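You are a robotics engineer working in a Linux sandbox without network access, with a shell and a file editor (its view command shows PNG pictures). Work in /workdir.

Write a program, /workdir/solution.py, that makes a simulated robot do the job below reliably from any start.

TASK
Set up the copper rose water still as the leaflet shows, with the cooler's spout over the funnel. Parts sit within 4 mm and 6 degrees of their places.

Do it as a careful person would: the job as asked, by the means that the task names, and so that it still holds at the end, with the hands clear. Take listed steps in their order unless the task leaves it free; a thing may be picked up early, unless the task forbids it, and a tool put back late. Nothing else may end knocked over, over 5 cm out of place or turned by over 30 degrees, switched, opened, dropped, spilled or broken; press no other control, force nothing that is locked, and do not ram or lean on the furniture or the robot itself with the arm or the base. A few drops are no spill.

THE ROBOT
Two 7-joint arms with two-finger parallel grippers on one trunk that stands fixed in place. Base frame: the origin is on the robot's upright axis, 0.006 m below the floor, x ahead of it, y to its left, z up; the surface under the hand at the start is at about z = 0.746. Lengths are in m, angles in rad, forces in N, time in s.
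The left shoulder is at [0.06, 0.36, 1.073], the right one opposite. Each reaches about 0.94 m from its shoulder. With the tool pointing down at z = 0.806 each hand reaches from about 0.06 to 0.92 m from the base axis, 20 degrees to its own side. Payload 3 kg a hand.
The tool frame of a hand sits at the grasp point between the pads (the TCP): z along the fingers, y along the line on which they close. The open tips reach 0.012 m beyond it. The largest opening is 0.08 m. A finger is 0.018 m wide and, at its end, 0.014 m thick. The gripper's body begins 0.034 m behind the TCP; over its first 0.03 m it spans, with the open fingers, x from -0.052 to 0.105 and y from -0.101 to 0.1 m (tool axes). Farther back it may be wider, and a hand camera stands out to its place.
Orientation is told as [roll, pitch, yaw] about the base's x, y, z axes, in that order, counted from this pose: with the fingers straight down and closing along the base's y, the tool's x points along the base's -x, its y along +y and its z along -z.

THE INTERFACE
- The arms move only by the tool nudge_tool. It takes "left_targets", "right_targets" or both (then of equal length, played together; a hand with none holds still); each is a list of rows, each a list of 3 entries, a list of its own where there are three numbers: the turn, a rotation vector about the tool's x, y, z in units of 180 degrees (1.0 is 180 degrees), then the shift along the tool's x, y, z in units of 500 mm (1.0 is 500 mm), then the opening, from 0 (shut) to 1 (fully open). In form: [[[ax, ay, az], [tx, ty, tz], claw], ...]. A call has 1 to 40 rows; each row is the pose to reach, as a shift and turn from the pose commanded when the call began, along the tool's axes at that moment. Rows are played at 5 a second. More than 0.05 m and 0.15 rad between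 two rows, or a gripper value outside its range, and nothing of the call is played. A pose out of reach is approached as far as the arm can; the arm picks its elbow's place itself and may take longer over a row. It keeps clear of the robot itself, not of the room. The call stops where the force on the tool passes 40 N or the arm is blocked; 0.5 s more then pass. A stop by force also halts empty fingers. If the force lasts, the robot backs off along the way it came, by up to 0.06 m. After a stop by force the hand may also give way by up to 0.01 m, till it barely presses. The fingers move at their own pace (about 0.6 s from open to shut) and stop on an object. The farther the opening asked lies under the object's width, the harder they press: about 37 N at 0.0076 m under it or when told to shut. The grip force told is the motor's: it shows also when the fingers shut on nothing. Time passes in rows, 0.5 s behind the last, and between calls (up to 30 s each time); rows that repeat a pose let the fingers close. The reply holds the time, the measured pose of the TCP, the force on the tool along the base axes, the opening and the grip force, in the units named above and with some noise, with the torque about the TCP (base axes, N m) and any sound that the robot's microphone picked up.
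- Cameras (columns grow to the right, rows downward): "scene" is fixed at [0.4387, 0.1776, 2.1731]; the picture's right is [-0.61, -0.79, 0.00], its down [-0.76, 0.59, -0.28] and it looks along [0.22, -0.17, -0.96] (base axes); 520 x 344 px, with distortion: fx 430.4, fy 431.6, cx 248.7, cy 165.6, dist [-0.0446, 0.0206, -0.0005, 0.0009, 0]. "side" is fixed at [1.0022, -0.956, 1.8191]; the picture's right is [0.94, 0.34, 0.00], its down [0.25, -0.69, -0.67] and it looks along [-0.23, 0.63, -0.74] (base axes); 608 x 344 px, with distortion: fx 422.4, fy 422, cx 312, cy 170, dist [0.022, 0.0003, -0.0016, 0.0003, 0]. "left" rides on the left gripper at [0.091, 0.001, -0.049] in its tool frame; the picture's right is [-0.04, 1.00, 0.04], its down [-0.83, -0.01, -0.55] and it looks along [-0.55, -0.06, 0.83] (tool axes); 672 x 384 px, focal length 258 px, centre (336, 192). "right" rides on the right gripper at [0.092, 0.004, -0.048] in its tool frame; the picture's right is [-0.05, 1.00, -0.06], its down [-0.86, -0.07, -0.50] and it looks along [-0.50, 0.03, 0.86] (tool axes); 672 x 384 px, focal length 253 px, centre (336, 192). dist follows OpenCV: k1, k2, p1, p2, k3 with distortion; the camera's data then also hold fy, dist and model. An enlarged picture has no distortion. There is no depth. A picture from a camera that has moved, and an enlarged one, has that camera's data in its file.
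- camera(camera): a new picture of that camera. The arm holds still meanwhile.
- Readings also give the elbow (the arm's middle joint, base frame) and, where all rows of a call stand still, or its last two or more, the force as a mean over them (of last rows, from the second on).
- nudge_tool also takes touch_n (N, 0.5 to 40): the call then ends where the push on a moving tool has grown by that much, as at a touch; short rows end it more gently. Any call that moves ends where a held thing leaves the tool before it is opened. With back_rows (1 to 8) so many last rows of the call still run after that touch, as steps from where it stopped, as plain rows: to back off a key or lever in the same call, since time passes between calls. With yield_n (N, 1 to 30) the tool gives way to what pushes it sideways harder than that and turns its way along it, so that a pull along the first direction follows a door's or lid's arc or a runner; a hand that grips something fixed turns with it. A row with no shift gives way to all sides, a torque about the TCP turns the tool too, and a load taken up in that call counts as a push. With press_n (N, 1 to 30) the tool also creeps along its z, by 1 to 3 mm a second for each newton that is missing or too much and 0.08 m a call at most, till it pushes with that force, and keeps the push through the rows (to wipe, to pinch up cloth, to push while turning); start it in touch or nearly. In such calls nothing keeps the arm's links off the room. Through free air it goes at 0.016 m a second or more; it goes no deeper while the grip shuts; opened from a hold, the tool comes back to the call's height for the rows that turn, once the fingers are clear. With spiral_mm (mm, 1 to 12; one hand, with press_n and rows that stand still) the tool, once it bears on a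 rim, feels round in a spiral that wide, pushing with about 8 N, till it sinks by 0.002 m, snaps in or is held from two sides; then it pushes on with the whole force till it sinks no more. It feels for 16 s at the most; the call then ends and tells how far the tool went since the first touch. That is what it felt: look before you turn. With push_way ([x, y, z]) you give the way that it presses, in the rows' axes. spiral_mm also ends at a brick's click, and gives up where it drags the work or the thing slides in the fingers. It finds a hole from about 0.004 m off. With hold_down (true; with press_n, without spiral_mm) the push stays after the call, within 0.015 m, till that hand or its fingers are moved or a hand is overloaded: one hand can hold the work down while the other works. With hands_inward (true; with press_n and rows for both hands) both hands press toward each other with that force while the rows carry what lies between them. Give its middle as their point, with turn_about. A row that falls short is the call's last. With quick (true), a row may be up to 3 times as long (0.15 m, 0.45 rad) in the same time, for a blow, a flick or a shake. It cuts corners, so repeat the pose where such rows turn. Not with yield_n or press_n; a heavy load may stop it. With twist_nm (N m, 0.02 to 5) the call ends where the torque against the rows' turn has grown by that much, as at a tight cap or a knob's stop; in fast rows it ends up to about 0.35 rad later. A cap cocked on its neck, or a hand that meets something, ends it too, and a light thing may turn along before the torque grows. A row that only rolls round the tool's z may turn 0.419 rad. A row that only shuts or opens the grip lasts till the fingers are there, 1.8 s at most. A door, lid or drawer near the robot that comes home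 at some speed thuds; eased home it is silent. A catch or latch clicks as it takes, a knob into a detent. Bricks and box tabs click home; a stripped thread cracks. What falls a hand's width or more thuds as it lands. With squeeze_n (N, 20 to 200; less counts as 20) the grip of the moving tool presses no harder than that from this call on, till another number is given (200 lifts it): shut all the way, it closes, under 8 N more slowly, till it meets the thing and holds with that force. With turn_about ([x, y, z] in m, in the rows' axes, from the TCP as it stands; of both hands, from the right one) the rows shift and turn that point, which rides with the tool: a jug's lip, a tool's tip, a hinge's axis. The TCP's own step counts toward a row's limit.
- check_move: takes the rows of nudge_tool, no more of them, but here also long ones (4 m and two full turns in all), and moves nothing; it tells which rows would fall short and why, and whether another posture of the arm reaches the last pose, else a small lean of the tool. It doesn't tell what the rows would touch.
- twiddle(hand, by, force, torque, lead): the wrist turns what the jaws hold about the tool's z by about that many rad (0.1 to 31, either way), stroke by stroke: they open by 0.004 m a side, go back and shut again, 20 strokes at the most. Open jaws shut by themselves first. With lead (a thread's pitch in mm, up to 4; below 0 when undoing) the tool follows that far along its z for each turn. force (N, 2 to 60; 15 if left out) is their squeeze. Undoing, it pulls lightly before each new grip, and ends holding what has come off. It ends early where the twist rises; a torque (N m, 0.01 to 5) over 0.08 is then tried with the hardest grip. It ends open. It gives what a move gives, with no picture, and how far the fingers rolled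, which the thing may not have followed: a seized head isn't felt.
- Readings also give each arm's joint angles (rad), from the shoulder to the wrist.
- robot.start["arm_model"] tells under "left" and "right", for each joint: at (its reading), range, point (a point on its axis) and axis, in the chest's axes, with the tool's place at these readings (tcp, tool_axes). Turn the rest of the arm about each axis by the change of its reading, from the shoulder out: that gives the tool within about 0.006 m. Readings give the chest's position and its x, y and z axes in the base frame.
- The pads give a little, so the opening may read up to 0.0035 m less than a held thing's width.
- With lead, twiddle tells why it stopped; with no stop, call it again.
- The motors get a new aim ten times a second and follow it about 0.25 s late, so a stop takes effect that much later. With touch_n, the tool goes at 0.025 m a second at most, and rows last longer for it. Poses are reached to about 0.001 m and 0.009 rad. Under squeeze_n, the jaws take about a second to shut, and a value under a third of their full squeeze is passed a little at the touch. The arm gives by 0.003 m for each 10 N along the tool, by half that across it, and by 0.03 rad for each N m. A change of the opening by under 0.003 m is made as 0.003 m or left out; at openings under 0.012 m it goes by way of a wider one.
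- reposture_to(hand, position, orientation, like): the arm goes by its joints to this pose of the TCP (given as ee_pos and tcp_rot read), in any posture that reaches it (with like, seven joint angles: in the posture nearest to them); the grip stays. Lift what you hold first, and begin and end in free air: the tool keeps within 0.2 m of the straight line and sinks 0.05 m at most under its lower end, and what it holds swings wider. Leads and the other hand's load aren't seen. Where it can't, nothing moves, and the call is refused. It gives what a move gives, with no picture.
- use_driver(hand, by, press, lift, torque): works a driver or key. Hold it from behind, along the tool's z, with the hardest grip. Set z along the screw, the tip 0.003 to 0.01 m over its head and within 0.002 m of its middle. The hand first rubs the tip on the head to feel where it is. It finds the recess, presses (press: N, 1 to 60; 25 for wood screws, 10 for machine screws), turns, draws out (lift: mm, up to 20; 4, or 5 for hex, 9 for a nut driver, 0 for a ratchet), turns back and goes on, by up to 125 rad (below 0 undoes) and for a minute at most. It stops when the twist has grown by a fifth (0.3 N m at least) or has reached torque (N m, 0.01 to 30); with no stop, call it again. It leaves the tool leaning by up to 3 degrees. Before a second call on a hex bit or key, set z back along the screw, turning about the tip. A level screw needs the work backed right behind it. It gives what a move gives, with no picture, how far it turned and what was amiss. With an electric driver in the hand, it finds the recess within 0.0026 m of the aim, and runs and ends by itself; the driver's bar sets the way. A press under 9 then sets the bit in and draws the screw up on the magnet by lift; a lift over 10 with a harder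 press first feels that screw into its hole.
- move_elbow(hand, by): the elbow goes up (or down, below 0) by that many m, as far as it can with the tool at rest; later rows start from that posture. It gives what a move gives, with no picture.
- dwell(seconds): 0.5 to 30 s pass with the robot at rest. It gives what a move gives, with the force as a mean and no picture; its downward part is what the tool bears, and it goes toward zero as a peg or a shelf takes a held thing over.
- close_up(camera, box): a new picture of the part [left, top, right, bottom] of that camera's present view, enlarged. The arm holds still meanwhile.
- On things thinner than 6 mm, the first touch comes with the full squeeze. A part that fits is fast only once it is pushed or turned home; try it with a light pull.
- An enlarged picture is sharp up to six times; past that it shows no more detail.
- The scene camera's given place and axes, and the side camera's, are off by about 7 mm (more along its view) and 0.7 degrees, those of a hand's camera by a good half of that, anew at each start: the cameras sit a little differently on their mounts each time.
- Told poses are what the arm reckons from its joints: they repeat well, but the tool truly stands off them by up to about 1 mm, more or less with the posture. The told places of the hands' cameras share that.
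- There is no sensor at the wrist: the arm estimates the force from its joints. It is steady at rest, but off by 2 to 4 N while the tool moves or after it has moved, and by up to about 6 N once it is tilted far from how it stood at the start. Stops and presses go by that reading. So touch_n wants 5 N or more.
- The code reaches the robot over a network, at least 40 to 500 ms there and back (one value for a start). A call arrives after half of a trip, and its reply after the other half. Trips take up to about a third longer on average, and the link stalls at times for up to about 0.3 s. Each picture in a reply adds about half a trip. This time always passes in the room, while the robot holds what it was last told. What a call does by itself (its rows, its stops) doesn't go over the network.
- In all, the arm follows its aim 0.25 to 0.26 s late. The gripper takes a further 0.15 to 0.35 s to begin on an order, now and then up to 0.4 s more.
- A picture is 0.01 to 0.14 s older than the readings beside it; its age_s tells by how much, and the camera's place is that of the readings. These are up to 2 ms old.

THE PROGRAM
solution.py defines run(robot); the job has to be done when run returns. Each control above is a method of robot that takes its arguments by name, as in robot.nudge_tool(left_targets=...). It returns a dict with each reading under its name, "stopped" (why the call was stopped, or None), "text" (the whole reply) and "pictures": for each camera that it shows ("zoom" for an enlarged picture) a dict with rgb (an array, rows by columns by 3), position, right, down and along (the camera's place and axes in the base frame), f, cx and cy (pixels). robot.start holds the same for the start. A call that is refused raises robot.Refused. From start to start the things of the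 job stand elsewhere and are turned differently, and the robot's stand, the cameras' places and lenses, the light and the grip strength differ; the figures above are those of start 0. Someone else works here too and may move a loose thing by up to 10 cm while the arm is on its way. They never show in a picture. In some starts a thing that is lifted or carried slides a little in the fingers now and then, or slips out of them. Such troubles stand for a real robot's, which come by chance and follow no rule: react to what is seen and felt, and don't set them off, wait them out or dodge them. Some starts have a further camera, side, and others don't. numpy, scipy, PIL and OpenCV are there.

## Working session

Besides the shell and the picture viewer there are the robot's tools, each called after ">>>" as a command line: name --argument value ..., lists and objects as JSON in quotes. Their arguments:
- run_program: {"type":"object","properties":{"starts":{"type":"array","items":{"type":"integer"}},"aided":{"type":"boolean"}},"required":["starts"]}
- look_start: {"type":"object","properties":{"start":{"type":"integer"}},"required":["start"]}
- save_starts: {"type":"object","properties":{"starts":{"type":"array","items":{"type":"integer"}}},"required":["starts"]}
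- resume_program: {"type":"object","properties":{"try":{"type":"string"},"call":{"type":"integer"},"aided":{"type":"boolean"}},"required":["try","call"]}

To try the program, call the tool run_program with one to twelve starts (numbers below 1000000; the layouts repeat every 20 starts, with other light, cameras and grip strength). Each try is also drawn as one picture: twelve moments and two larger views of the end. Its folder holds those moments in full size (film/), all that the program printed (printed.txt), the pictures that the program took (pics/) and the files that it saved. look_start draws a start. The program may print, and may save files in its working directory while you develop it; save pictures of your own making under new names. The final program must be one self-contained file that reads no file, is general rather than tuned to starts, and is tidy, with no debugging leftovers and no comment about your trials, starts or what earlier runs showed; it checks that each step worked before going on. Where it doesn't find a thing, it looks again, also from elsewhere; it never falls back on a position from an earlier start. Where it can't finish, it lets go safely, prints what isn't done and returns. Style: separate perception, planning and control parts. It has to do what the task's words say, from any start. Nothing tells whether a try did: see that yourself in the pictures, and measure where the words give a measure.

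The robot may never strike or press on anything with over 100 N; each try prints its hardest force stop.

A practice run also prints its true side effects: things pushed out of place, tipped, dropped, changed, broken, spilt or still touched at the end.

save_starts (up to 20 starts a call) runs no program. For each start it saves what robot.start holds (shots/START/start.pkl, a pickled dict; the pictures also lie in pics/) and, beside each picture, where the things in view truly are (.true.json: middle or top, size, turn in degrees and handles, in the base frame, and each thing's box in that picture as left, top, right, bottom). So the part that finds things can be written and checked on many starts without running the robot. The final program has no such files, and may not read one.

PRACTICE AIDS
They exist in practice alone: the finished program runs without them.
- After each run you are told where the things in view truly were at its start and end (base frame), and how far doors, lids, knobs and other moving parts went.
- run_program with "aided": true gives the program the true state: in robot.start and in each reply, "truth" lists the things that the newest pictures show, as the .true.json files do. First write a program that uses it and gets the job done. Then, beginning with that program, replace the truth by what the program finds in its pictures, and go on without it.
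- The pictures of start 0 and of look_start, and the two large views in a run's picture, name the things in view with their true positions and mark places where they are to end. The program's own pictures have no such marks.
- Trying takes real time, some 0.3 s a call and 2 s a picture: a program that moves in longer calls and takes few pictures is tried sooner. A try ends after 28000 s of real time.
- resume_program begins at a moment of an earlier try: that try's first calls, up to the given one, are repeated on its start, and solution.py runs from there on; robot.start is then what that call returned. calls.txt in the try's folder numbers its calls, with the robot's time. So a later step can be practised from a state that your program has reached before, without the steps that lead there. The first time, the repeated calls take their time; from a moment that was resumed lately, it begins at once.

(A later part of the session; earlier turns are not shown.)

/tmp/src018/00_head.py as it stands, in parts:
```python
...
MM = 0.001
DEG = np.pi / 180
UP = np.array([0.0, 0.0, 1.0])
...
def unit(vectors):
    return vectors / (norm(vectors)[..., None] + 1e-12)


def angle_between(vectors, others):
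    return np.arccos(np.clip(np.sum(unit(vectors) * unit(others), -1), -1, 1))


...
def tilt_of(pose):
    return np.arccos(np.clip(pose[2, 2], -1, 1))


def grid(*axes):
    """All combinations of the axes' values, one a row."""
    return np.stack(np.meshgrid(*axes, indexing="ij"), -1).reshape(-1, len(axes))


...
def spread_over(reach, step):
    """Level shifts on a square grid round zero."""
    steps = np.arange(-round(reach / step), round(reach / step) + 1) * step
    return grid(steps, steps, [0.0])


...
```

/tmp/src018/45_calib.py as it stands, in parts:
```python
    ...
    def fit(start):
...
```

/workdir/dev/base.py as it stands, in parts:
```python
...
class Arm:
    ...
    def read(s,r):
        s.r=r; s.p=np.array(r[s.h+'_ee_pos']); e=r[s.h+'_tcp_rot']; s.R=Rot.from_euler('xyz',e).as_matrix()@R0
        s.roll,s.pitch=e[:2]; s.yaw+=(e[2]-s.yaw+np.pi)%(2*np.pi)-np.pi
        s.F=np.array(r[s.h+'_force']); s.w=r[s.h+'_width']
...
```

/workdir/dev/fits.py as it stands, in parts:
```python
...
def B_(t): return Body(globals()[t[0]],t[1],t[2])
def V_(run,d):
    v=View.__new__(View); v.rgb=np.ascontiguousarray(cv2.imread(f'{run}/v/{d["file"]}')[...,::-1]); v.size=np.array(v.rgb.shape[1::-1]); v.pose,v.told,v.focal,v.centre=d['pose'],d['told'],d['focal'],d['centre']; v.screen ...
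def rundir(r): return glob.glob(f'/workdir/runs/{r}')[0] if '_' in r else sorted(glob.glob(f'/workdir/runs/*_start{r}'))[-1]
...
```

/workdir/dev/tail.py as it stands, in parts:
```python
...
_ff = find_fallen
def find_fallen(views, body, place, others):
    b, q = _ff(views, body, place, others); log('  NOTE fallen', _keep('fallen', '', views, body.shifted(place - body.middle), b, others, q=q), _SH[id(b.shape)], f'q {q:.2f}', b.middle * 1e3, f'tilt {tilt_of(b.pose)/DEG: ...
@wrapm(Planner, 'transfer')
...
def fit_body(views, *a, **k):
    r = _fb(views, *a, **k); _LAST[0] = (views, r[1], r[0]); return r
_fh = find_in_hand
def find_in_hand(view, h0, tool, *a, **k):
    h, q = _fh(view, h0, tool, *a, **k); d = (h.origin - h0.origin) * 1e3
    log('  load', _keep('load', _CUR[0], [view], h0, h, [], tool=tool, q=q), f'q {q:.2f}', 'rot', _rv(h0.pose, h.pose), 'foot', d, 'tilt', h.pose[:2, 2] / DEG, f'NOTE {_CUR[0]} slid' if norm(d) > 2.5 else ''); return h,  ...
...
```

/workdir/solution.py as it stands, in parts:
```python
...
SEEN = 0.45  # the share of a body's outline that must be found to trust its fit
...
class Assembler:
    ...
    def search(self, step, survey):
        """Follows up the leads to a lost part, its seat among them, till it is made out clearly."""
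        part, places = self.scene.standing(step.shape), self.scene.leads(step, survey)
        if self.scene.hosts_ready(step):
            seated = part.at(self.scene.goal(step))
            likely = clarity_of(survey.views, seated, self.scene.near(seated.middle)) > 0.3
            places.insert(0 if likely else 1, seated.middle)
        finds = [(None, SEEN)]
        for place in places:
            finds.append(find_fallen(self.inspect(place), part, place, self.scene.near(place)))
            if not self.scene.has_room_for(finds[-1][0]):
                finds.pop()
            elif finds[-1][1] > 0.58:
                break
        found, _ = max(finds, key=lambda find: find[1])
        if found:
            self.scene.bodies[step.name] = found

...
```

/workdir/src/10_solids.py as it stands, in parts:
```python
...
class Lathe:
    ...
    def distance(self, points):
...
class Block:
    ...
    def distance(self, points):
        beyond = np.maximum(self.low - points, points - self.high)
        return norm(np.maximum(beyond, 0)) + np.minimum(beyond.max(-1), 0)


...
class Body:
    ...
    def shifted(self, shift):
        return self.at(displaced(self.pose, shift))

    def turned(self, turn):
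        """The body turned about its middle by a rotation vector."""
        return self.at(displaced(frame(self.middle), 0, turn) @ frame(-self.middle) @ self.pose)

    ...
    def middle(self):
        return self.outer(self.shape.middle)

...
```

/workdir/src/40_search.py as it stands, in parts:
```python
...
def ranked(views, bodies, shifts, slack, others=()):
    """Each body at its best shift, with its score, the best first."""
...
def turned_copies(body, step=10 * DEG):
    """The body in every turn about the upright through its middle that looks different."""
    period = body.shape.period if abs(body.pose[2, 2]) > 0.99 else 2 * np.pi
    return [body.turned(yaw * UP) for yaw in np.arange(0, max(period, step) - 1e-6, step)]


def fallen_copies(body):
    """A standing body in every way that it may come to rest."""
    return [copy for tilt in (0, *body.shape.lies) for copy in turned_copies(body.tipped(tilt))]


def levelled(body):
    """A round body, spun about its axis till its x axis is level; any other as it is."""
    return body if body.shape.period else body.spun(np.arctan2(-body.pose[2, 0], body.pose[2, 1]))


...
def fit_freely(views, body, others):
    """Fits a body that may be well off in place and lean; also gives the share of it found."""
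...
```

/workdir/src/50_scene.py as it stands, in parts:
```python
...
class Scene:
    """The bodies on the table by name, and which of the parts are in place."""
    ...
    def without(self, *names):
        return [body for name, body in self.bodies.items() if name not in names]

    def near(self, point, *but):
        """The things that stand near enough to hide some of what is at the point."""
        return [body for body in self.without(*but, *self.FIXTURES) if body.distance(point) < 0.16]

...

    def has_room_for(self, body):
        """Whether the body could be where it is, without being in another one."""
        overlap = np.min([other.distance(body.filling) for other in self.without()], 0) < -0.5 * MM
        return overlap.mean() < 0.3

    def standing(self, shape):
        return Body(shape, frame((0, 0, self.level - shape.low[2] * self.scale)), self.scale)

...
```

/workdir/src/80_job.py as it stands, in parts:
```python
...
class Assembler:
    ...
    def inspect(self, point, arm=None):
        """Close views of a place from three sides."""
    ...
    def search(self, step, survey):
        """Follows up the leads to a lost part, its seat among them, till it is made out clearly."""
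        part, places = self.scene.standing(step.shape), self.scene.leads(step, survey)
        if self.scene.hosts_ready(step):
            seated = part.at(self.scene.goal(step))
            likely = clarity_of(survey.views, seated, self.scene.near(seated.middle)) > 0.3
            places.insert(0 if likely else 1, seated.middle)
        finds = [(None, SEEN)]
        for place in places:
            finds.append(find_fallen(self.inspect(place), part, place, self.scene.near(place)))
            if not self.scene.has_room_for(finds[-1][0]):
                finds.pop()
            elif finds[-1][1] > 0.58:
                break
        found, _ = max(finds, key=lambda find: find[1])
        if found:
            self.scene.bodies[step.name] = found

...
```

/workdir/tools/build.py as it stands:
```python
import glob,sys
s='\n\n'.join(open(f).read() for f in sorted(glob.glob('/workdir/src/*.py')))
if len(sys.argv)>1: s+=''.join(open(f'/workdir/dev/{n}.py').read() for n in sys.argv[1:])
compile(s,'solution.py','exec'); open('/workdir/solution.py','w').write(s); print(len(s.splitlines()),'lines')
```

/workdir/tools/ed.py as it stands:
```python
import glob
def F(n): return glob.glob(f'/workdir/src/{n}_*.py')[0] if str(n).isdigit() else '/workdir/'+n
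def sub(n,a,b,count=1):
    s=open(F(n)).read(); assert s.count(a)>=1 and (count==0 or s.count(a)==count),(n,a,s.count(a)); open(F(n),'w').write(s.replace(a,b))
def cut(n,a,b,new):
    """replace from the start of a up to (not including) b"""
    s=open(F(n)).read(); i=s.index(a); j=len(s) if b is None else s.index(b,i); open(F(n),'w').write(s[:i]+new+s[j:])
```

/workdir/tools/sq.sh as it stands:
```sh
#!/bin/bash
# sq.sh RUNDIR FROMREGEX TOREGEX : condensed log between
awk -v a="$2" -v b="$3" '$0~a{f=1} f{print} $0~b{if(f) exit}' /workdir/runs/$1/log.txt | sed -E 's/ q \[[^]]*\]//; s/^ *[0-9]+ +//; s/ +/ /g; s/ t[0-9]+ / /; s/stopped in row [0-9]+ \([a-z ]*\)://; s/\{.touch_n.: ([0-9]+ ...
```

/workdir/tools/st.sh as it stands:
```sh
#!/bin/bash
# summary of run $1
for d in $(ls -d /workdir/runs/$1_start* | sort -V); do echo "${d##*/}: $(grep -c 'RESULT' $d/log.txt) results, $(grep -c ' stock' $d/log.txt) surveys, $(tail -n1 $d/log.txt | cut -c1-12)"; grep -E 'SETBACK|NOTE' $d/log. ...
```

```bash
cd /workdir && grep -H 'NOTE fallen' runs/01[89]*/log.txt runs/02*/log.txt | sed -E 's/runs.//; s/.log.txt: *[0-9]+ +NOTE fallen//; s/ +/ /g' | awk '{k=$1 $3; if (c[k]++<5) print}' | cut -c1-90
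```

```text
018_start7 #159 THERMOMETER q 0.61 [600.7 -5.9 755.2] tilt 1
018_start7 #160 THERMOMETER q 0.43 [ 823. 76.6 1053. ] tilt 167
018_start7 #161 THERMOMETER q 0.40 [1159.2 -43.3 788.5] tilt 78
018_start7 #162 THERMOMETER q 0.37 [1248.5 72.7 701.5] tilt 147
018_start7 #163 THERMOMETER q 0.43 [1232.8 -17.3 752. ] tilt 155
020_start1008 #18 LEG q 0.92 [712.8 60.9 787.6] tilt 0
020_start1008 #60 BOILER q 0.82 [895.1 40. 777.6] tilt 0
020_start1008 #91 PLATE q 0.40 [ 762.5 -165.7 745.2] tilt 95
020_start1008 #92 PLATE q 0.43 [754.5 -47.1 824.2] tilt 54
020_start1008 #93 PLATE q 0.62 [ 805.4 -213.4 736.5] tilt 161
020_start1008 #94 PLATE q 0.44 [ 767.2 -178.9 737.9] tilt 103
020_start1008 #95 PLATE q 0.36 [ 751.3 -187.5 748.4] tilt 41
020_start1008 #96 PETALS q 0.56 [ 741.9 -420.6 768.5] tilt 0
020_start1008 #97 PETALS q 0.37 [ 608.4 -387.5 747.6] tilt 176
020_start1008 #98 PETALS q 0.26 [981.5 -49.1 778.2] tilt 102
020_start1008 #99 PETALS q 0.37 [1001.5 22. 782.6] tilt 85
020_start1008 #116 PETALS q 0.53 [ 741.9 -420.7 768.3] tilt 1
020_start2009 #24 LEG q 0.95 [ 848.2 -298.9 788.6] tilt 0
020_start2009 #69 PLATE q 0.83 [833.1 103. 777.7] tilt 0
020_start2009 #94 PETALS q 0.69 [ 573.3 -206.4 769.4] tilt 0
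020_start2009 #119 PHIAL q 0.87 [ 788.1 -266.1 794.4] tilt 0
020_start2009 #163 COIL q 0.56 [794.6 -56.9 795.4] tilt 84
020_start2009 #164 COIL q 0.59 [ 779.1 -173.7 892.7] tilt 166
020_start2009 #168 COIL q 0.54 [ 778.9 -108.8 825.4] tilt 98
020_start2009 #169 COIL q 0.60 [ 778.8 -174.9 892.2] tilt 168
020_start2009 #172 COIL q 0.26 [ 742.1 -156.3 773.7] tilt 91
020_start3015 #39 LEG q 0.94 [625.3 52.5 744.2] tilt 90
020_start3015 #40 PHIAL q 0.81 [656.7 29.6 767.3] tilt 0
020_start3015 #112 COLUMN q 0.80 [612.8 34. 767.6] tilt 0
020_start3015 #140 PHIAL q 0.80 [698. 447.7 767.3] tilt 0
020_start3015 #144 PHIAL q 0.78 [698. 447.6 767.2] tilt 0
020_start3015 #147 PHIAL q 0.81 [698.1 447.7 767.3] tilt 0
020_start3015 #150 PHIAL q 0.80 [698.6 447.7 768.4] tilt 0
020_start4018 #48 RING q 0.73 [868.4 156.1 754.3] tilt 0
020_start4018 #90 PETALS q 0.66 [625.3 148.5 774.8] tilt 0
020_start4018 #131 FUNNEL q 0.70 [ 703.6 -245.8 766.7] tilt 179
020_start4018 #137 FUNNEL q 0.70 [ 703.4 -246. 766.9] tilt 179
020_start4018 #143 FUNNEL q 0.68 [ 703.4 -245.9 767. ] tilt 179
020_start4018 #148 FUNNEL q 0.70 [ 703.5 -245.9 766.6] tilt 179
020_start4018 #154 FUNNEL q 0.71 [ 703.4 -246.1 766.9] tilt 180
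021_start14 #77 BOILER q 0.83 [909.7 144.5 782.9] tilt 0
021_start14 #152 COOLER q 0.72 [ 728.3 -394.6 785.6] tilt 0
021_start15 #81 COLUMN q 0.82 [714.2 310.3 768.5] tilt 0
021_start15 #119 PHIAL q 0.82 [639.4 79. 768.3] tilt 0
021_start15 #123 PHIAL q 0.81 [639.4 79. 768.3] tilt 0
021_start15 #126 PHIAL q 0.82 [639.3 78.9 768.6] tilt 0
021_start15 #130 PHIAL q 0.80 [639.2 79.1 768.4] tilt 0
021_start15 #134 PHIAL q 0.82 [639.3 78.9 768.3] tilt 0
021_start16 #142 THERMOMETER q 0.61 [809.2 26.9 781.2] tilt 92
021_start16 #147 THERMOMETER q 0.62 [809.3 26.9 781.3] tilt 92
021_start16 #151 THERMOMETER q 0.61 [809.1 26.8 781.4] tilt 93
021_start16 #155 THERMOMETER q 0.62 [809. 27. 781.3] tilt 92
021_start16 #159 THERMOMETER q 0.62 [809. 26.9 781.5] tilt 92
021_start18 #73 PLATE q 0.72 [683.2 113.9 782. ] tilt 1
021_start19 #103 COIL q 0.78 [ 723.9 -197.8 740.2] tilt 179
021_start19 #139 COIL q 0.78 [ 723.8 -197.8 740.3] tilt 179
021_start19 #142 COIL q 0.77 [ 723.9 -197.6 740. ] tilt 179
021_start19 #146 COIL q 0.75 [ 723.8 -197.7 740.2] tilt 179
021_start19 #150 COIL q 0.76 [ 723.9 -197.6 739.7] tilt 180
```

```bash
cd /workdir && PYTHONPATH=tools python - <<'E'
from ed import *
cut('50','    def has_room_for(self, body):','    def standing(','''    def could_rest(self, body):
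        """Whether the body could be as it is: in no other one, and borne on all sides of its middle."""
        points = body.filling
        gaps = np.min([other.distance(points) for other in self.without()], 0)
        bearing = (points[gaps < 6 * MM] - points.mean(0)) @ unit(spread_over(1, 0.4)).T
        return gaps.min() > -2.5 * MM and bearing.max(0, initial=-1).min() > -5 * MM

''')
cut('40','def find_fallen(','def find_in_hand(','''def find_fallen(views, body, place, others, possible):
    """A body that stands, lies or leans near the place in a possible way, and the share of it found."""
    copies = [copy.shifted(place - copy.middle) for copy in fallen_copies(body)]
    shifts = grid(np.arange(-5, 6), np.arange(-5, 6), np.arange(-7, 8)) * 4 * MM
    guesses = []
    for guess, _ in ranked(views, copies, shifts, 4 * MM, others):
        if all(angle_between(guess.pose[:3, 2], other.pose[:3, 2]) > 25 * DEG for other in guesses):
            guesses.append(guess)
    on_table = body.shifted((place - body.middle) * (1 - UP))
    on_table = ranked(views, turned_copies(on_table), spread_over(0.03, 2 * MM), 2 * MM, others)[0][0]
    fits = [fit_freely(views, guess, others) for guess in (on_table, *guesses[:4])]
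    best = levelled(max(fits, key=lambda fit: fit[1])[0])
    fits.append(fit_freely(views, best.turned(np.pi * best.pose[:3, 0]), others))
    fits = [(levelled(found), quality) for found, quality in fits
            if possible(found) and (len(body.shape.lies) or found.pose[2, 2] > 0)]
    return max(fits, key=lambda fit: fit[1], default=(body, 0.0))


''')
sub('80','''            finds.append(find_fallen(self.inspect(place), part, place, self.scene.near(place)))
            if not self.scene.has_room_for(finds[-1][0]):
                finds.pop()
            elif finds[-1][1] > 0.58:
''','''            views, others = self.inspect(place), self.scene.near(place)
            finds.append(find_fallen(views, part, place, others, self.scene.could_rest))
            if finds[-1][1] > 0.58:
''')
sub('dev/tail.py','''def find_fallen(views, body, place, others):
    b, q = _ff(views, body, place, others);''','''def find_fallen(views, body, place, others, *a):
    b, q = _ff(views, body, place, others, *a);''')
E
grep -n -A4 'def spread_over' src/00_head.py
cat > dev/ff.py <<'E'
from fits import *
import time
for a in sys.argv[1:]:
    r,ids=a.split(':'); run=rundir(r); F,_=fits(run)
    for i in map(int,ids.split(',')):
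        f=F[i]; st=[g for g in F[:i] if g['kind']=='stock'][-1]; V=[V_(run,d) for d in f['views']]; a=B_(f['a']); O=[B_(o) for o in f['others']]
        S=Scene({'table':B_(st['bodies']['table']),**{str(k):o for k,o in enumerate(O)}},scale=st['scale'],level=st['level']); t0=time.time(); seen=[]
        def poss(b):
            p=b.filling; g=np.min([o.distance(p) for o in S.without()],0); r=S.could_rest(b)
            seen.append(f'{tilt_of(b.pose)/DEG:.0f}/{fit_body(V,b,[1e-5]*3,[0]*3,MM,O)[1]:.2f}/{g.min()*1e3:.0f}{"+" if r else "-"}'); return r
        b,q=find_fallen(V,S.standing(a.shape),a.middle,O,poss)
        print(r[:3],r[9:],i,f['a'][0][:6],f'was {f["q"]:.2f} now {q:.2f} tilt {tilt_of(b.pose)/DEG:.0f} |',*dict.fromkeys(seen),f'{time.time()-t0:.0f}s',flush=True)
E
cd dev; (python ff.py 018_start7:159,160 020_start1008:18,60,92,93,96,116 020_start2009:69,94,119,163,164,168 021_start19:103 > /tmp/a.txt 2>&1 & python ff.py 020_start3015:39,40,112 020_start4018:48,90,131 021_start14:77,152 021_start16:142 021_start18:73 > /tmp/b.txt 2>&1; wait; cat /tmp/a.txt /tmp/b.txt)
```

```text
85:def spread_over(reach, step):
86-    """Level shifts on a square grid round zero."""
87-    steps = np.arange(-round(reach / step), round(reach / step) + 1) * step
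88-    return grid(steps, steps, [0.0])
89-
018 7 159 THERMO was 0.61 now 0.72 tilt 1 | 1/0.71/2+ 0/0.72/2+ 1/0.72/2+ 155/0.44/12- 8s
018 7 160 THERMO was 0.43 now 0.47 tilt 87 | 19/0.46/-6- 80/0.43/-3- 87/0.47/3+ 84/0.41/2+ 88/0.40/3+ 104/0.41/-0+ 9s
020 1008 18 LEG was 0.92 now 0.92 tilt 0 | 0/0.92/1+ 91/0.23/11- 92/0.20/26- 86/0.25/62- 180/0.90/-8- 4s
020 1008 60 BOILER was 0.82 now 0.82 tilt 0 | 0/0.74/1+ 148/0.42/-15- 150/0.43/-15- 150/0.44/-15- 151/0.42/-15- 9s
020 1008 92 PLATE was 0.43 now 0.46 tilt 110 | 9/0.18/-5- 101/0.24/-2+ 91/0.36/-2+ 110/0.42/-2+ 154/0.45/-2+ 45/0.40/-3- 6s
020 1008 93 PLATE was 0.62 now 0.00 tilt 0 | 26/0.22/-15- 32/0.32/-13- 107/0.24/2- 151/0.60/-13- 161/0.63/-13- 18/0.30/-15- 7s
020 1008 96 PETALS was 0.56 now 0.56 tilt 0 | 0/0.56/1+ 180/0.41/-14- 176/0.40/-14- 171/0.37/-14- 180/0.41/-15- 8s
020 1008 116 PETALS was 0.53 now 0.53 tilt 1 | 1/0.53/0+ 178/0.42/-14- 163/0.27/-15- 117/0.26/-14- 178/0.41/-14- 8s
020 2009 69 PLATE was 0.83 now 0.83 tilt 0 | 0/0.82/1+ 107/0.28/-15- 172/0.59/-13- 176/0.67/-14- 152/0.26/-14- 6s
020 2009 94 PETALS was 0.69 now 0.69 tilt 0 | 0/0.69/1+ 178/0.53/-14- 180/0.52/-14- 178/0.52/-14- 178/0.54/-14- 8s
020 2009 119 PHIAL was 0.87 now 0.87 tilt 0 | 0/0.87/-0+ 109/0.35/-7- 87/0.31/3+ 82/0.35/13- 180/0.78/-10- 4s
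020 2009 163 COIL was 0.56 now 0.37 tilt 90 | 30/0.37/-11- 25/0.22/-11- 103/0.47/-7- 88/0.31/-11- 90/0.37/-2+ 84/0.56/-10- 9s
020 2009 164 COIL was 0.59 now 0.40 tilt 145 | 4/0.37/-17- 112/0.37/-2+ 166/0.59/-7- 145/0.40/-2+ 112/0.33/-2+ 12/0.35/-15- 8s
020 2009 168 COIL was 0.54 now 0.54 tilt 98 | 19/0.41/-15- 88/0.44/-2- 22/0.07/-11- 98/0.54/-2+ 130/0.06/-15- 88/0.35/-2+ 7s
021 19 103 COIL was 0.78 now 0.75 tilt 0 | 0/0.75/1+ 89/0.31/-2+ 96/0.32/-6- 85/0.26/-12- 179/0.78/-13- 8s
020 3015 39 LEG was 0.94 now 0.94 tilt 90 | 12/0.32/4+ 90/0.94/-0+ 89/0.71/-0+ 7/0.30/-15- 90/0.72/-0+ 4s
020 3015 40 PHIAL was 0.81 now 0.81 tilt 0 | 0/0.81/-0+ 93/0.29/-5- 112/0.30/-5- 81/0.30/-5- 180/0.67/-15- 4s
020 3015 112 COLUMN was 0.80 now 0.80 tilt 0 | 0/0.80/0+ 179/0.49/7- 88/0.36/1+ 93/0.34/3+ 179/0.48/7- 8s
020 4018 48 RING was 0.73 now 0.73 tilt 0 | 0/0.73/1+ 180/0.75/0+ 6s
020 4018 90 PETALS was 0.66 now 0.66 tilt 0 | 0/0.66/0+ 146/0.44/-14- 179/0.53/-15- 96/0.31/-14- 180/0.53/-15- 7s
020 4018 131 FUNNEL was 0.70 now 0.70 tilt 179 | 9/0.24/-5- 179/0.70/1+ 58/0.45/-13- 63/0.38/-12- 56/0.44/-14- 28/0.39/-15- 5s
021 14 77 BOILER was 0.83 now 0.83 tilt 0 | 0/0.82/-1+ 150/0.38/-12- 151/0.39/-15- 151/0.40/-15- 148/0.41/-15- 8s
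021 14 152 COOLER was 0.72 now 0.72 tilt 0 | 0/0.72/1+ 180/0.66/2+ 75/0.26/-11- 89/0.29/-3- 180/0.65/2+ 16s
021 16 142 THERMO was 0.61 now 0.63 tilt 91 | 34/0.35/-3- 91/0.62/2+ 91/0.59/2+ 55/0.30/0+ 32/0.39/-2+ 98/0.40/1+ 11s
021 18 73 PLATE was 0.72 now 0.72 tilt 1 | 1/0.73/-1+ 92/0.36/-10- 98/0.41/-5- 110/0.36/-15- 167/0.53/-14- 6s
```

```bash
cd /workdir/dev && python fits.py 020_start1008 3 116 && grep -h 'petal sieve [0-9] q' ../runs/02*/log.txt ../runs/018*/log.txt | awk '{printf "%s:%s ",$6,$8}'
```

```text
1:0.83 1:0.83 1:0.82 1:0.83 2:0.85 1:0.75 1:0.83 1:0.88 2:0.92 1:0.79 1:0.80 1:0.75 1:0.87 1:0.85 1:0.84 2:0.85 1:0.95 1:0.84 1:0.84 2:0.89 1:0.80 1:0.78 1:0.78 2:0.88 1:0.76 1:0.84 1:0.86 2:0.90 1:0.75 1:0.71 1:0.73 2:0.79 1:0.78 1:0.83 1:0.87 2:0.76 1:0.85 1:0.82 1:0.86 2:0.82 1:0.94 1:0.79 1:0.78 2:0.87 1:0.97 1:0.78 1:0.76 2:0.91 1:0.76 1:0.71 1:0.79 2:0.89 1:0.86 1:0.78 1:0.76 2:0.91 1:0.72 1:0.74 1:0.73 2:0.82 
```

View /workdir/pics/m.png

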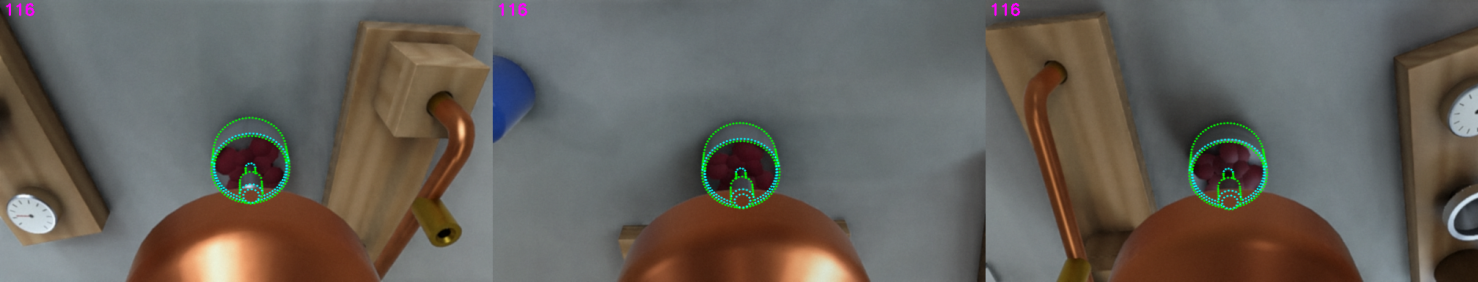

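```bash
cd /workdir && PYTHONPATH=tools python - <<'E'
from ed import *
sub('80','finds = [(None, SEEN)]','finds = [(None, 0.55)]')
sub('80','finds[-1][1] > 0.58','finds[-1][1] > 0.62')
E
python tools/build.py tail && python -c "import ast;ast.parse(open('solution.py').read())"; free -g | head -2; rm -rf runs/01[2-6]_*/v
```

```text
2225 lines
               total        used        free      shared  buff/cache   available
Mem:               3           0           3           0           0           3
```

>>> run_program --starts '[28,29,30,32,33,35,36,37]' --aided true

```text
start 28: the program ran to its end; ended at 1296 s after 589 calls; force stops 0; side effects: none; picture: runs/022_start28/film.png
truly, at the start (base frame, m): spirit burner middle [0.732, 0.128, 0.763], turned -85.0 degrees; tripod leg middle [0.642, 0.175, 0.791], turned -16.0 degrees; tripod leg middle [0.642, 0.133, 0.791], turned -48.0 degrees; tripod leg middle [0.642, 0.091, 0.791], turned 96.0 degrees; tripod ring middle [0.846, 0.153, 0.749], turned -59.0 degrees; copper boiler middle [0.874, 0.308, 0.777], turned -100.0 degrees; sieve plate middle [0.591, -0.018, 0.777], turned -85.0 degrees; copper column middle [0.778, 0.325, 0.773], turned -85.0 degrees; petal sieve middle [0.742, -0.42, 0.769], turned -92.0 degrees; copper dome middle [0.604, -0.126, 0.774], turned -89.0 degrees; wooden pillar middle [0.588, -0.322, 0.808], turned 25.0 degrees; blue phial middle [0.692, -0.545, 0.773], turned -57.0 degrees; small funnel middle [0.602, -0.385, 0.771], turned 11.0 degrees; copper cooler middle [0.632, -0.224, 0.779], turned -86.0 degrees; cooling coil middle [0.654, 0.254, 0.783], turned -84.0 degrees; swan neck pipe middle [0.82, -0.429, 0.794], turned -92.0 degrees
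truly, at the end (base frame, m): spirit burner middle [0.757, -0.05, 0.783], turned 60.0 degrees; tripod leg middle [0.743, -0.096, 0.791], turned 8.0 degrees; tripod leg middle [0.803, -0.038, 0.791], turned -112.0 degrees; tripod leg middle [0.723, -0.015, 0.791], turned 109.0 degrees; tripod ring middle [0.764, -0.048, 0.828], turned -76.0 degrees; copper boiler middle [0.756, -0.05, 0.855], turned -99.0 degrees; sieve plate middle [0.756, -0.051, 0.859], turned -100.0 degrees; copper column middle [0.756, -0.05, 0.906], turned 69.0 degrees; petal sieve middle [0.756, -0.05, 0.923], turned -68.0 degrees; copper dome middle [0.756, -0.05, 0.953], turned -124.0 degrees; wooden pillar middle [0.786, -0.162, 0.806], turned 97.0 degrees; blue phial middle [0.801, -0.218, 0.793], turned -83.0 degrees; small funnel middle [0.802, -0.219, 0.826], turned 2.0 degrees; copper cooler middle [0.79, -0.178, 0.887], turned -76.0 degrees; cooling coil middle [0.787, -0.162, 0.906], turned -19.0 degrees; swan neck pipe middle [0.772, -0.106, 0.979], turned -75.0 degrees
The still is set up.

start 29: the program ran to its end; ended at 1359 s after 640 calls; force stops 0; side effects: none; picture: runs/022_start29/film.png
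truly, at the start (base frame, m): spirit burner middle [0.721, 0.112, 0.763], turned -60.0 degrees; tripod leg middle [0.813, -0.432, 0.793], turned -171.0 degrees; tripod leg middle [0.812, -0.475, 0.793], turned 113.0 degrees; tripod leg middle [0.81, -0.519, 0.793], turned 49.0 degrees; tripod ring middle [0.835, 0.099, 0.748], turned -94.0 degrees; copper boiler middle [0.904, 0.279, 0.778], turned -103.0 degrees; sieve plate middle [0.712, 0.316, 0.778], turned -99.0 degrees; copper column middle [0.752, 0.219, 0.774], turned -88.0 degrees; petal sieve middle [0.638, -0.146, 0.77], turned -67.0 degrees; copper dome middle [0.718, -0.553, 0.774], turned -98.0 degrees; wooden pillar middle [0.625, 0.187, 0.81], turned -10.0 degrees; blue phial middle [0.667, -0.462, 0.774], turned -115.0 degrees; small funnel middle [0.623, 0.119, 0.772], turned 102.0 degrees; copper cooler middle [0.68, -0.363, 0.78], turned -100.0 degrees; cooling coil middle [0.609, -0.034, 0.785], turned -115.0 degrees; swan neck pipe middle [0.586, -0.339, 0.796], turned -117.0 degrees
truly, at the end (base frame, m): spirit burner middle [0.803, -0.057, 0.784], turned 155.0 degrees; tripod leg middle [0.851, -0.07, 0.793], turned -54.0 degrees; tripod leg middle [0.789, -0.009, 0.793], turned -169.0 degrees; tripod leg middle [0.768, -0.093, 0.793], turned 78.0 degrees; tripod ring middle [0.8, -0.05, 0.832], turned 15.0 degrees; copper boiler middle [0.803, -0.058, 0.86], turned -137.0 degrees; sieve plate middle [0.804, -0.058, 0.864], turned 56.0 degrees; copper column middle [0.802, -0.058, 0.913], turned 27.0 degrees; petal sieve middle [0.803, -0.057, 0.93], turned 148.0 degrees; copper dome middle [0.803, -0.057, 0.962], turned 97.0 degrees; wooden pillar middle [0.772, -0.174, 0.808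], turned 28.0 degrees; blue phial middle [0.757, -0.233, 0.795], turned -116.0 degrees; small funnel middle [0.758, -0.233, 0.83], turned 100.0 degrees; copper cooler middle [0.768, -0.192, 0.893], turned -104.0 degrees; cooling coil middle [0.773, -0.174, 0.913], turned -88.0 degrees; swan neck pipe middle [0.788, -0.116, 0.989], turned -105.0 degrees
Setback: the phial is not where it was.
The still is set up.

start 30: the program ran to its end; ended at 1887 s after 669 calls; force stops 0; side effects: none; picture: runs/022_start30/film.png
truly, at the start (base frame, m): spirit burner middle [0.691, 0.407, 0.76], turned -110.0 degrees; tripod leg middle [0.901, -0.324, 0.79], turned 102.0 degrees; tripod leg middle [0.894, -0.281, 0.79], turned 98.0 degrees; tripod leg middle [0.887, -0.237, 0.79], turned -141.0 degrees; tripod ring middle [0.771, 0.278, 0.745], turned -95.0 degrees; copper boiler middle [0.852, 0.42, 0.775], turned -51.0 degrees; sieve plate middle [0.601, 0.082, 0.775], turned -56.0 degrees; copper column middle [0.673, 0.184, 0.771], turned -51.0 degrees; petal sieve middle [0.614, 0.369, 0.767], turned -74.0 degrees; copper dome middle [0.616, -0.04, 0.772], turned -137.0 degrees; wooden pillar middle [0.637, -0.386, 0.808], turned 78.0 degrees; blue phial middle [0.746, -0.447, 0.771], turned -90.0 degrees; small funnel middle [0.652, -0.319, 0.769], turned -150.0 degrees; copper cooler middle [0.637, -0.134, 0.777], turned -93.0 degrees; cooling coil middle [0.797, -0.27, 0.782], turned -43.0 degrees; swan neck pipe middle [0.578, 0.234, 0.793], turned -99.0 degrees
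truly, at the end (base frame, m): spirit burner middle [0.755, 0.031, 0.781], turned -31.0 degrees; tripod leg middle [0.904, -0.327, 0.79], turned 105.0 degrees; tripod leg middle [0.894, -0.281, 0.79], turned 98.0 degrees; tripod leg middle [0.805, 0.038, 0.79], turned -92.0 degrees; tripod ring middle [0.771, 0.278, 0.745], turned -95.0 degrees; copper boiler middle [0.852, 0.42, 0.775], turned -51.0 degrees; sieve plate middle [0.601, 0.082, 0.775], turned -56.0 degrees; copper column middle [0.673, 0.184, 0.771], turned -51.0 degrees; petal sieve middle [0.614, 0.369, 0.767], turned -74.0 degrees; copper dome middle [0.616, -0.04, 0.772], turned -137.0 degrees; wooden pillar middle [0.637, -0.386, 0.808], turned 78.0 degrees; blue phial middle [0.746, -0.447, 0.771], turned -90.0 degrees; small funnel middle [0.652, -0.319, 0.769], turned -150.0 degrees; copper cooler middle [0.637, -0.134, 0.777], turned -93.0 degrees; cooling coil middle [0.797, -0.27, 0.782], turned -43.0 degrees; swan neck pipe middle [0.578, 0.234, 0.793], turned -99.0 degrees
Setback: the right hand was stopped on its way.
Setback: the second leg was not found.
Setback: the left hand has no free way.
Setback: the second leg was not found.
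Setback: the second leg was not found.
Setback: the second leg was not found.
Setback: the left hand has no free way.
Setback: the second leg was not found.
Not done: second leg, third leg, ring, boiler, sieve plate, column, petal sieve, dome, phial, pillar, funnel, cooler, coil, pipe, thermometer.

start 32: the program ran to its end; ended at 1375 s after 644 calls; force stops 0; side effects: none; picture: runs/022_start32/film.png
truly, at the start (base frame, m): spirit burner middle [0.715, 0.211, 0.751], turned -101.0 degrees; tripod leg middle [0.637, 0.223, 0.781], turned -39.0 degrees; tripod leg middle [0.625, 0.181, 0.781], turned -20.0 degrees; tripod leg middle [0.613, 0.139, 0.781], turned 94.0 degrees; tripod ring middle [0.846, 0.22, 0.736], turned -68.0 degrees; copper boiler middle [0.887, 0.361, 0.766], turned -93.0 degrees; sieve plate middle [0.604, 0.344, 0.766], turned -80.0 degrees; copper column middle [0.583, -0.075, 0.761], turned -97.0 degrees; petal sieve middle [0.738, 0.39, 0.758], turned -114.0 degrees; copper dome middle [0.623, 0.021, 0.762], turned -94.0 degrees; wooden pillar middle [0.668, -0.36, 0.798], turned -46.0 degrees; blue phial middle [0.722, -0.418, 0.761], turned -63.0 degrees; small funnel middle [0.638, -0.299, 0.759], turned -33.0 degrees; copper cooler middle [0.724, -0.302, 0.768], turned -85.0 degrees; cooling coil middle [0.672, -0.481, 0.773], turned -85.0 degrees; swan neck pipe middle [0.827, -0.389, 0.784], turned 87.0 degrees
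truly, at the end (base frame, m): spirit burner middle [0.805, 0.024, 0.772], turned 61.0 degrees; tripod leg middle [0.855, 0.026, 0.781], turned 69.0 degrees; tripod leg middle [0.781, -0.022, 0.781], turned 9.0 degrees; tripod leg middle [0.777, 0.066, 0.781], turned 4.0 degrees; tripod ring middle [0.812, 0.024, 0.82], turned -87.0 degrees; copper boiler middle [0.805, 0.024, 0.848], turned -110.0 degrees; sieve plate middle [0.805, 0.024, 0.852], turned 82.0 degrees; copper column middle [0.805, 0.024, 0.902], turned 28.0 degrees; petal sieve middle [0.805, 0.024, 0.919], turned 48.0 degrees; copper dome middle [0.805, 0.024, 0.952], turned 69.0 degrees; wooden pillar middle [0.81, -0.098, 0.797], turned 80.0 degrees; blue phial middle [0.813, -0.16, 0.783], turned -140.0 degrees; small funnel middle [0.813, -0.159, 0.818], turned 53.0 degrees; copper cooler middle [0.811, -0.115, 0.882], turned -87.0 degrees; cooling coil middle [0.809, -0.098, 0.902], turned -123.0 degrees; swan neck pipe middle [0.807, -0.038, 0.979], turned -88.0 degrees
Setback: the column is not where it was.
The still is set up.

start 33: the program ran to its end; ended at 1246 s after 606 calls; force stops 0; side effects: none; picture: runs/022_start33/film.png
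truly, at the start (base frame, m): spirit burner middle [0.673, 0.081, 0.765], turned -96.0 degrees; tripod leg middle [0.766, -0.396, 0.795], turned -91.0 degrees; tripod leg middle [0.749, -0.355, 0.795], turned -109.0 degrees; tripod leg middle [0.732, -0.314, 0.795], turned 115.0 degrees; tripod ring middle [0.846, 0.156, 0.75], turned -91.0 degrees; copper boiler middle [0.854, 0.287, 0.78], turned -97.0 degrees; sieve plate middle [0.612, 0.004, 0.78], turned -91.0 degrees; copper column middle [0.733, -0.539, 0.775], turned -108.0 degrees; petal sieve middle [0.709, 0.22, 0.772], turned -74.0 degrees; copper dome middle [0.61, 0.266, 0.776], turned -94.0 degrees; wooden pillar middle [0.91, -0.404, 0.813], turned -10.0 degrees; blue phial middle [0.618, -0.078, 0.775], turned -110.0 degrees; small funnel middle [0.881, -0.467, 0.773], turned -9.0 degrees; copper cooler middle [0.618, 0.127, 0.782], turned 60.0 degrees; cooling coil middle [0.646, -0.419, 0.787], turned -78.0 degrees; swan neck pipe middle [0.589, -0.247, 0.798], turned -86.0 degrees
truly, at the end (base frame, m): spirit burner middle [0.78, -0.01, 0.786], turned 66.0 degrees; tripod leg middle [0.768, 0.04, 0.795], turned 159.0 degrees; tripod leg middle [0.741, -0.044, 0.795], turned -90.0 degrees; tripod leg middle [0.828, -0.026, 0.795], turned -136.0 degrees; tripod ring middle [0.787, -0.012, 0.835], turned -108.0 degrees; copper boiler middle [0.779, -0.009, 0.863], turned -105.0 degrees; sieve plate middle [0.781, -0.009, 0.867], turned -57.0 degrees; copper column middle [0.78, -0.01, 0.917], turned -95.0 degrees; petal sieve middle [0.779, -0.01, 0.935], turned 88.0 degrees; copper dome middle [0.78, -0.009, 0.968], turned 68.0 degrees; wooden pillar middle [0.742, -0.127, 0.811], turned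 127.0 degrees; blue phial middle [0.724, -0.187, 0.797], turned -118.0 degrees; small funnel middle [0.725, -0.186, 0.833], turned 48.0 degrees; copper cooler middle [0.737, -0.145, 0.897], turned -107.0 degrees; cooling coil middle [0.743, -0.127, 0.918], turned -54.0 degrees; swan neck pipe middle [0.761, -0.068, 0.995], turned -108.0 degrees
The still is set up.

start 35: the program ran to its end; ended at 1448 s after 667 calls; force stops 0; side effects: none; picture: runs/022_start35/film.png
truly, at the start (base frame, m): spirit burner middle [0.721, 0.231, 0.758], turned -62.0 degrees; tripod leg middle [0.61, 0.212, 0.787], turned 105.0 degrees; tripod leg middle [0.62, 0.171, 0.787], turned 117.0 degrees; tripod leg middle [0.63, 0.13, 0.787], turned -124.0 degrees; tripod ring middle [0.924, 0.166, 0.744], turned -68.0 degrees; copper boiler middle [0.853, 0.316, 0.773], turned -105.0 degrees; sieve plate middle [0.72, -0.384, 0.773], turned -92.0 degrees; copper column middle [0.767, 0.322, 0.768], turned -65.0 degrees; petal sieve middle [0.678, -0.096, 0.764], turned -114.0 degrees; copper dome middle [0.632, 0.358, 0.769], turned -97.0 degrees; wooden pillar middle [0.656, -0.2, 0.803], turned -97.0 degrees; blue phial middle [0.64, 0.078, 0.768], turned -109.0 degrees; small funnel middle [0.668, -0.264, 0.766], turned 71.0 degrees; copper cooler middle [0.787, -0.267, 0.774], turned -94.0 degrees; cooling coil middle [0.822, -0.473, 0.779], turned -104.0 degrees; swan neck pipe middle [0.899, -0.319, 0.789], turned -69.0 degrees
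truly, at the end (base frame, m): spirit burner middle [0.765, 0.046, 0.778], turned -114.0 degrees; tripod leg middle [0.796, 0.082, 0.787], turned -143.0 degrees; tripod leg middle [0.779, 0.0, 0.787], turned -178.0 degrees; tripod leg middle [0.717, 0.055, 0.787], turned -69.0 degrees; tripod ring middle [0.757, 0.047, 0.824], turned 78.0 degrees; copper boiler middle [0.765, 0.046, 0.851], turned -106.0 degrees; sieve plate middle [0.765, 0.044, 0.855], turned 116.0 degrees; copper column middle [0.766, 0.045, 0.902], turned -77.0 degrees; petal sieve middle [0.766, 0.046, 0.919], turned -56.0 degrees; copper dome middle [0.766, 0.046, 0.95], turned -43.0 degrees; wooden pillar middle [0.851, -0.033, 0.801], turned 161.0 degrees; blue phial middle [0.894, -0.072, 0.788], turned -51.0 degrees; small funnel middle [0.893, -0.072, 0.822], turned -11.0 degrees; copper cooler middle [0.863, -0.044, 0.883], turned -42.0 degrees; cooling coil middle [0.851, -0.032, 0.903], turned -26.0 degrees; swan neck pipe middle [0.808, 0.006, 0.976], turned -43.0 degrees
Setback: the dome is not where it was.
The still is set up.

start 36: the program ran to its end; ended at 1352 s after 610 calls; force stops 0; side effects: none; picture: runs/022_start36/film.png
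truly, at the start (base frame, m): spirit burner middle [0.689, -0.093, 0.764], turned -100.0 degrees; tripod leg middle [0.596, 0.281, 0.793], turned 25.0 degrees; tripod leg middle [0.604, 0.24, 0.793], turned 63.0 degrees; tripod leg middle [0.613, 0.199, 0.793], turned -146.0 degrees; tripod ring middle [0.845, 0.285, 0.75], turned -98.0 degrees; copper boiler middle [0.905, 0.431, 0.779], turned -58.0 degrees; sieve plate middle [0.611, 0.109, 0.779], turned -66.0 degrees; copper column middle [0.697, 0.376, 0.774], turned -69.0 degrees; petal sieve middle [0.839, -0.421, 0.77], turned -116.0 degrees; copper dome middle [0.622, 0.385, 0.775], turned -124.0 degrees; wooden pillar middle [0.652, -0.152, 0.81], turned -150.0 degrees; blue phial middle [0.696, 0.225, 0.774], turned -94.0 degrees; small funnel middle [0.696, -0.2, 0.772], turned -174.0 degrees; copper cooler middle [0.8, -0.212, 0.78], turned -74.0 degrees; cooling coil middle [0.81, -0.304, 0.785], turned -66.0 degrees; swan neck pipe middle [0.925, -0.311, 0.796], turned -103.0 degrees
truly, at the end (base frame, m): spirit burner middle [0.839, 0.101, 0.785], turned 17.0 degrees; tripod leg middle [0.809, 0.139, 0.793], turned 90.0 degrees; tripod leg middle [0.819, 0.055, 0.793], turned -92.0 degrees; tripod leg middle [0.887, 0.106, 0.793], turned 88.0 degrees; tripod ring middle [0.846, 0.101, 0.83], turned -83.0 degrees; copper boiler middle [0.839, 0.1, 0.858], turned -51.0 degrees; sieve plate middle [0.839, 0.1, 0.861], turned 101.0 degrees; copper column middle [0.838, 0.1, 0.909], turned 98.0 degrees; petal sieve middle [0.838, 0.101, 0.926], turned -160.0 degrees; copper dome middle [0.838, 0.1, 0.957], turned 43.0 degrees; wooden pillar middle [0.852, -0.016, 0.808], turned 155.0 degrees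; blue phial middle [0.86, -0.074, 0.795], turned -127.0 degrees; small funnel middle [0.86, -0.073, 0.829], turned -80.0 degrees; copper cooler middle [0.854, -0.033, 0.89], turned -84.0 degrees; cooling coil middle [0.853, -0.017, 0.91], turned -129.0 degrees; swan neck pipe middle [0.845, 0.042, 0.983], turned -83.0 degrees
The still is set up.

start 37: the program ran to its end; ended at 1308 s after 608 calls; force stops 0; side effects: none; picture: runs/022_start37/film.png
truly, at the start (base frame, m): spirit burner middle [0.718, 0.211, 0.762], turned -72.0 degrees; tripod leg middle [0.62, 0.295, 0.792], turned -90.0 degrees; tripod leg middle [0.604, 0.255, 0.792], turned -121.0 degrees; tripod leg middle [0.588, 0.215, 0.792], turned -53.0 degrees; tripod ring middle [0.839, 0.266, 0.748], turned -109.0 degrees; copper boiler middle [0.903, 0.41, 0.777], turned -67.0 degrees; sieve plate middle [0.64, 0.131, 0.777], turned -83.0 degrees; copper column middle [0.697, 0.404, 0.773], turned -113.0 degrees; petal sieve middle [0.681, 0.021, 0.769], turned -100.0 degrees; copper dome middle [0.59, 0.431, 0.774], turned -96.0 degrees; wooden pillar middle [0.658, -0.24, 0.809], turned 24.0 degrees; blue phial middle [0.747, -0.294, 0.773], turned -91.0 degrees; small funnel middle [0.645, -0.305, 0.771], turned 97.0 degrees; copper cooler middle [0.653, -0.101, 0.779], turned -98.0 degrees; cooling coil middle [0.776, -0.243, 0.784], turned -61.0 degrees; swan neck pipe middle [0.894, -0.279, 0.795], turned -69.0 degrees
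truly, at the end (base frame, m): spirit burner middle [0.828, 0.12, 0.783], turned 87.0 degrees; tripod leg middle [0.805, 0.163, 0.792], turned -58.0 degrees; tripod leg middle [0.803, 0.077, 0.792], turned 101.0 degrees; tripod leg middle [0.878, 0.119, 0.792], turned -144.0 degrees; tripod ring middle [0.837, 0.119, 0.83], turned -91.0 degrees; copper boiler middle [0.828, 0.121, 0.857], turned -45.0 degrees; sieve plate middle [0.829, 0.12, 0.861], turned 108.0 degrees; copper column middle [0.828, 0.121, 0.91], turned 58.0 degrees; petal sieve middle [0.828, 0.12, 0.927], turned 50.0 degrees; copper dome middle [0.828, 0.12, 0.958], turned 75.0 degrees; wooden pillar middle [0.825, 0.0, 0.807], turned -127.0 degrees; blue phial middle [0.824, -0.06, 0.794], turned -162.0 degrees; small funnel middle [0.825, -0.059, 0.828], turned 47.0 degrees; copper cooler middle [0.824, -0.017, 0.89], turned -91.0 degrees; cooling coil middle [0.824, 0.0, 0.91], turned -173.0 degrees; swan neck pipe middle [0.826, 0.059, 0.985], turned -92.0 degrees
The still is set up.
```

```bash
cd /workdir && tools/st.sh 022 | cut -c1-110 | head -50; tools/sq.sh 022_start30 '== second leg' 'stock' | head -16
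```

```text
022_start28: 17 results, 2 surveys, 1010 end
022_start29: 17 results, 3 surveys, 1065 end
 648 SETBACK the phial is not where it was
 708   NOTE fallen #91 PHIAL q 0.74 [ 711.4 -514.4  773.6] tilt 0
022_start30: 2 results, 8 surveys, 1218 end
 313 NOTE SLIPOUT second leg c130 [ 900.8 -323.9  858.6]
 313 SETBACK the right hand was stopped on its way
 383   NOTE fallen #23 LEG q 0.00 [  0.    0.  786.3] tilt 0
 403   NOTE fallen #24 LEG q 0.00 [  0.    0.  786.3] tilt 0
 421   NOTE fallen #25 LEG q 0.40 [938.  635.4 740.6] tilt 90
 440   NOTE fallen #26 LEG q 0.00 [  0.    0.  786.3] tilt 0
 459   NOTE fallen #27 LEG q 0.39 [1051.3  646.3  740.6] tilt 91
 459 SETBACK the second leg was not found
 525   NOTE fallen #29 LEG q 0.00 [  0.    0.  786.3] tilt 0
 546   NOTE fallen #30 LEG q 0.00 [  0.    0.  786.3] tilt 0
 567   NOTE fallen #31 LEG q 0.33 [963.5 639.3 729.3] tilt 53
 572 SETBACK the left hand has no free way
 638   NOTE fallen #33 LEG q 0.29 [ 911.6 -299.9  784.7] tilt 116
 658   NOTE fallen #34 LEG q 0.34 [730.7  54.8 780.2] tilt 112
 677   NOTE fallen #35 LEG q 0.44 [938.2 635.4 741. ] tilt 90
 697   NOTE fallen #36 LEG q 0.00 [  0.    0.  786.3] tilt 0
 716   NOTE fallen #37 LEG q 0.44 [ 856.9 -588.6  741.4] tilt 90
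 716 SETBACK the second leg was not found
 790   NOTE fallen #39 LEG q 0.00 [  0.    0.  786.3] tilt 0
 809   NOTE fallen #40 LEG q 0.00 [  0.    0.  786.3] tilt 0
 829   NOTE fallen #41 LEG q 0.37 [925.9 634.5 740.3] tilt 90
 848   NOTE fallen #42 LEG q 0.00 [  0.    0.  786.3] tilt 0
 866   NOTE fallen #43 LEG q 0.36 [1018.8  645.1  718.7] tilt 90
 866 SETBACK the second leg was not found
 936   NOTE fallen #45 LEG q 0.00 [  0.    0.  786.3] tilt 0
 956   NOTE fallen #46 LEG q 0.00 [  0.    0.  786.3] tilt 0
 975   NOTE fallen #47 LEG q 0.33 [943.2 636.4 719.4] tilt 91
 995   NOTE fallen #48 LEG q 0.00 [  0.    0.  786.3] tilt 0
1013   NOTE fallen #49 LEG q 0.36 [926.1 636.1 696.5] tilt 6
1013 SETBACK the second leg was not found
1074   NOTE fallen #51 LEG q 0.00 [  0.    0.  786.3] tilt 0
1091   NOTE fallen #52 LEG q 0.00 [  0.    0.  786.3] tilt 0
1095 SETBACK the left hand has no free way
1147   NOTE fallen #54 LEG q 0.29 [ 911.4 -299.9  784.5] tilt 115
1163   NOTE fallen #55 LEG q 0.00 [  0.    0.  786.3] tilt 0
1180   NOTE fallen #56 LEG q 0.45 [934.9 635.1 740.8] tilt 91
1196   NOTE fallen #57 LEG q 0.00 [  0.    0.  786.3] tilt 0
1212   NOTE fallen #58 LEG q 0.48 [963.3 637.8 740.9] tilt 91
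1212 SETBACK the second leg was not found
022_start32: 17 results, 3 surveys, 1078 end
 507 SETBACK the column is not where it was
 588   NOTE fallen #67 COLUMN q 0.79 [ 594.3 -161.   761.4] tilt 0
022_start33: 17 results, 2 surveys, 1004 end
022_start35: 19 results, 3 surveys, 1127 end
 604 SETBACK the dome is not where it was
== second leg right hold 1 cost 6.3 pitch,yaw [ 24. 128.9] 
mv c114 r n13 [681. 134.4 843.4] [ 0. 24.2 149.2] F [ 1. -1.5 0.5] w 80.1 
mv c115 r n4 T15 [682.6 134.1 844.4] [ 0. 24.2 149.2] F [-0.3 -1.1 0.2] w 80.1 
mv c117 r n8 [647.2 74.6 829.5] [ 0. 23.7 149.3] F [-0.2 -1.6 0.3] w 80.1 
fit #18 board 2 q 0.89 d [-0.3 -0.2 0.8] at [766.7 -40. 755. ] tilt [-0.1 0.3] yaw -80.9
mv c120 r n23 [ 857.8 -269.3 887.9] [ 0.1 23.8 129.4] F [1.5 0.7 1.6] w 80.1 
mv c121 r n4 T15 [ 856.7 -268.6 888.5] [ 0. 24.2 128.5] F [ 1.1 -0.8 -0.2] w 80.1 
fit #19 second leg 1 q 0.94 d [ 0.3 -0.6 1.9] at [ 900.5 -324.5 792.1] tilt [0. 0.] yaw 98.9
mv c123 r n8 [ 899.8 -323.6 875.4] [ 0. 24.2 128.5] F [ 1.3 -0.7 2.4] w 29.7 
fit #20 second leg 1 q 0.95 d [ 0.8 -0.7 0.2] at [ 901.4 -325.3 792.3] tilt [0. 0.] yaw 98.9
mv c126 r n13 T10 [ 900.7 -324. 826.3] [ 0. 24.2 128.5] F [ 0.7 -0.6 2.3] w 29.7 
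fit #21 second leg 1 q 0.94 d [-0.2 0.1 -0.9] at [ 901.2 -325.2 791.4] tilt [0. 0.] yaw 98.9
mv c128 r n4 T10 [ 900.7 -324. 825.2] [ 0. 24.2 128.5] F [ 0.2 -0.2 1.9] w 29.7 
mv c129 r n5 [ 900.8 -324. 825.3] [ 0. 24.2 128.5] F [ 0.3 -0.2 2. ] w 10.8 
mv c130 r n12 [ 900.8 -323.9 858.6] [ 0. 24.2 128.5] F [ 1.2 -0.7 -2.3] w 0.0 STOP  the held thing left the tool;
NOTE SLIPOUT second leg c130 [ 900.8 -323.9 858.6]
```

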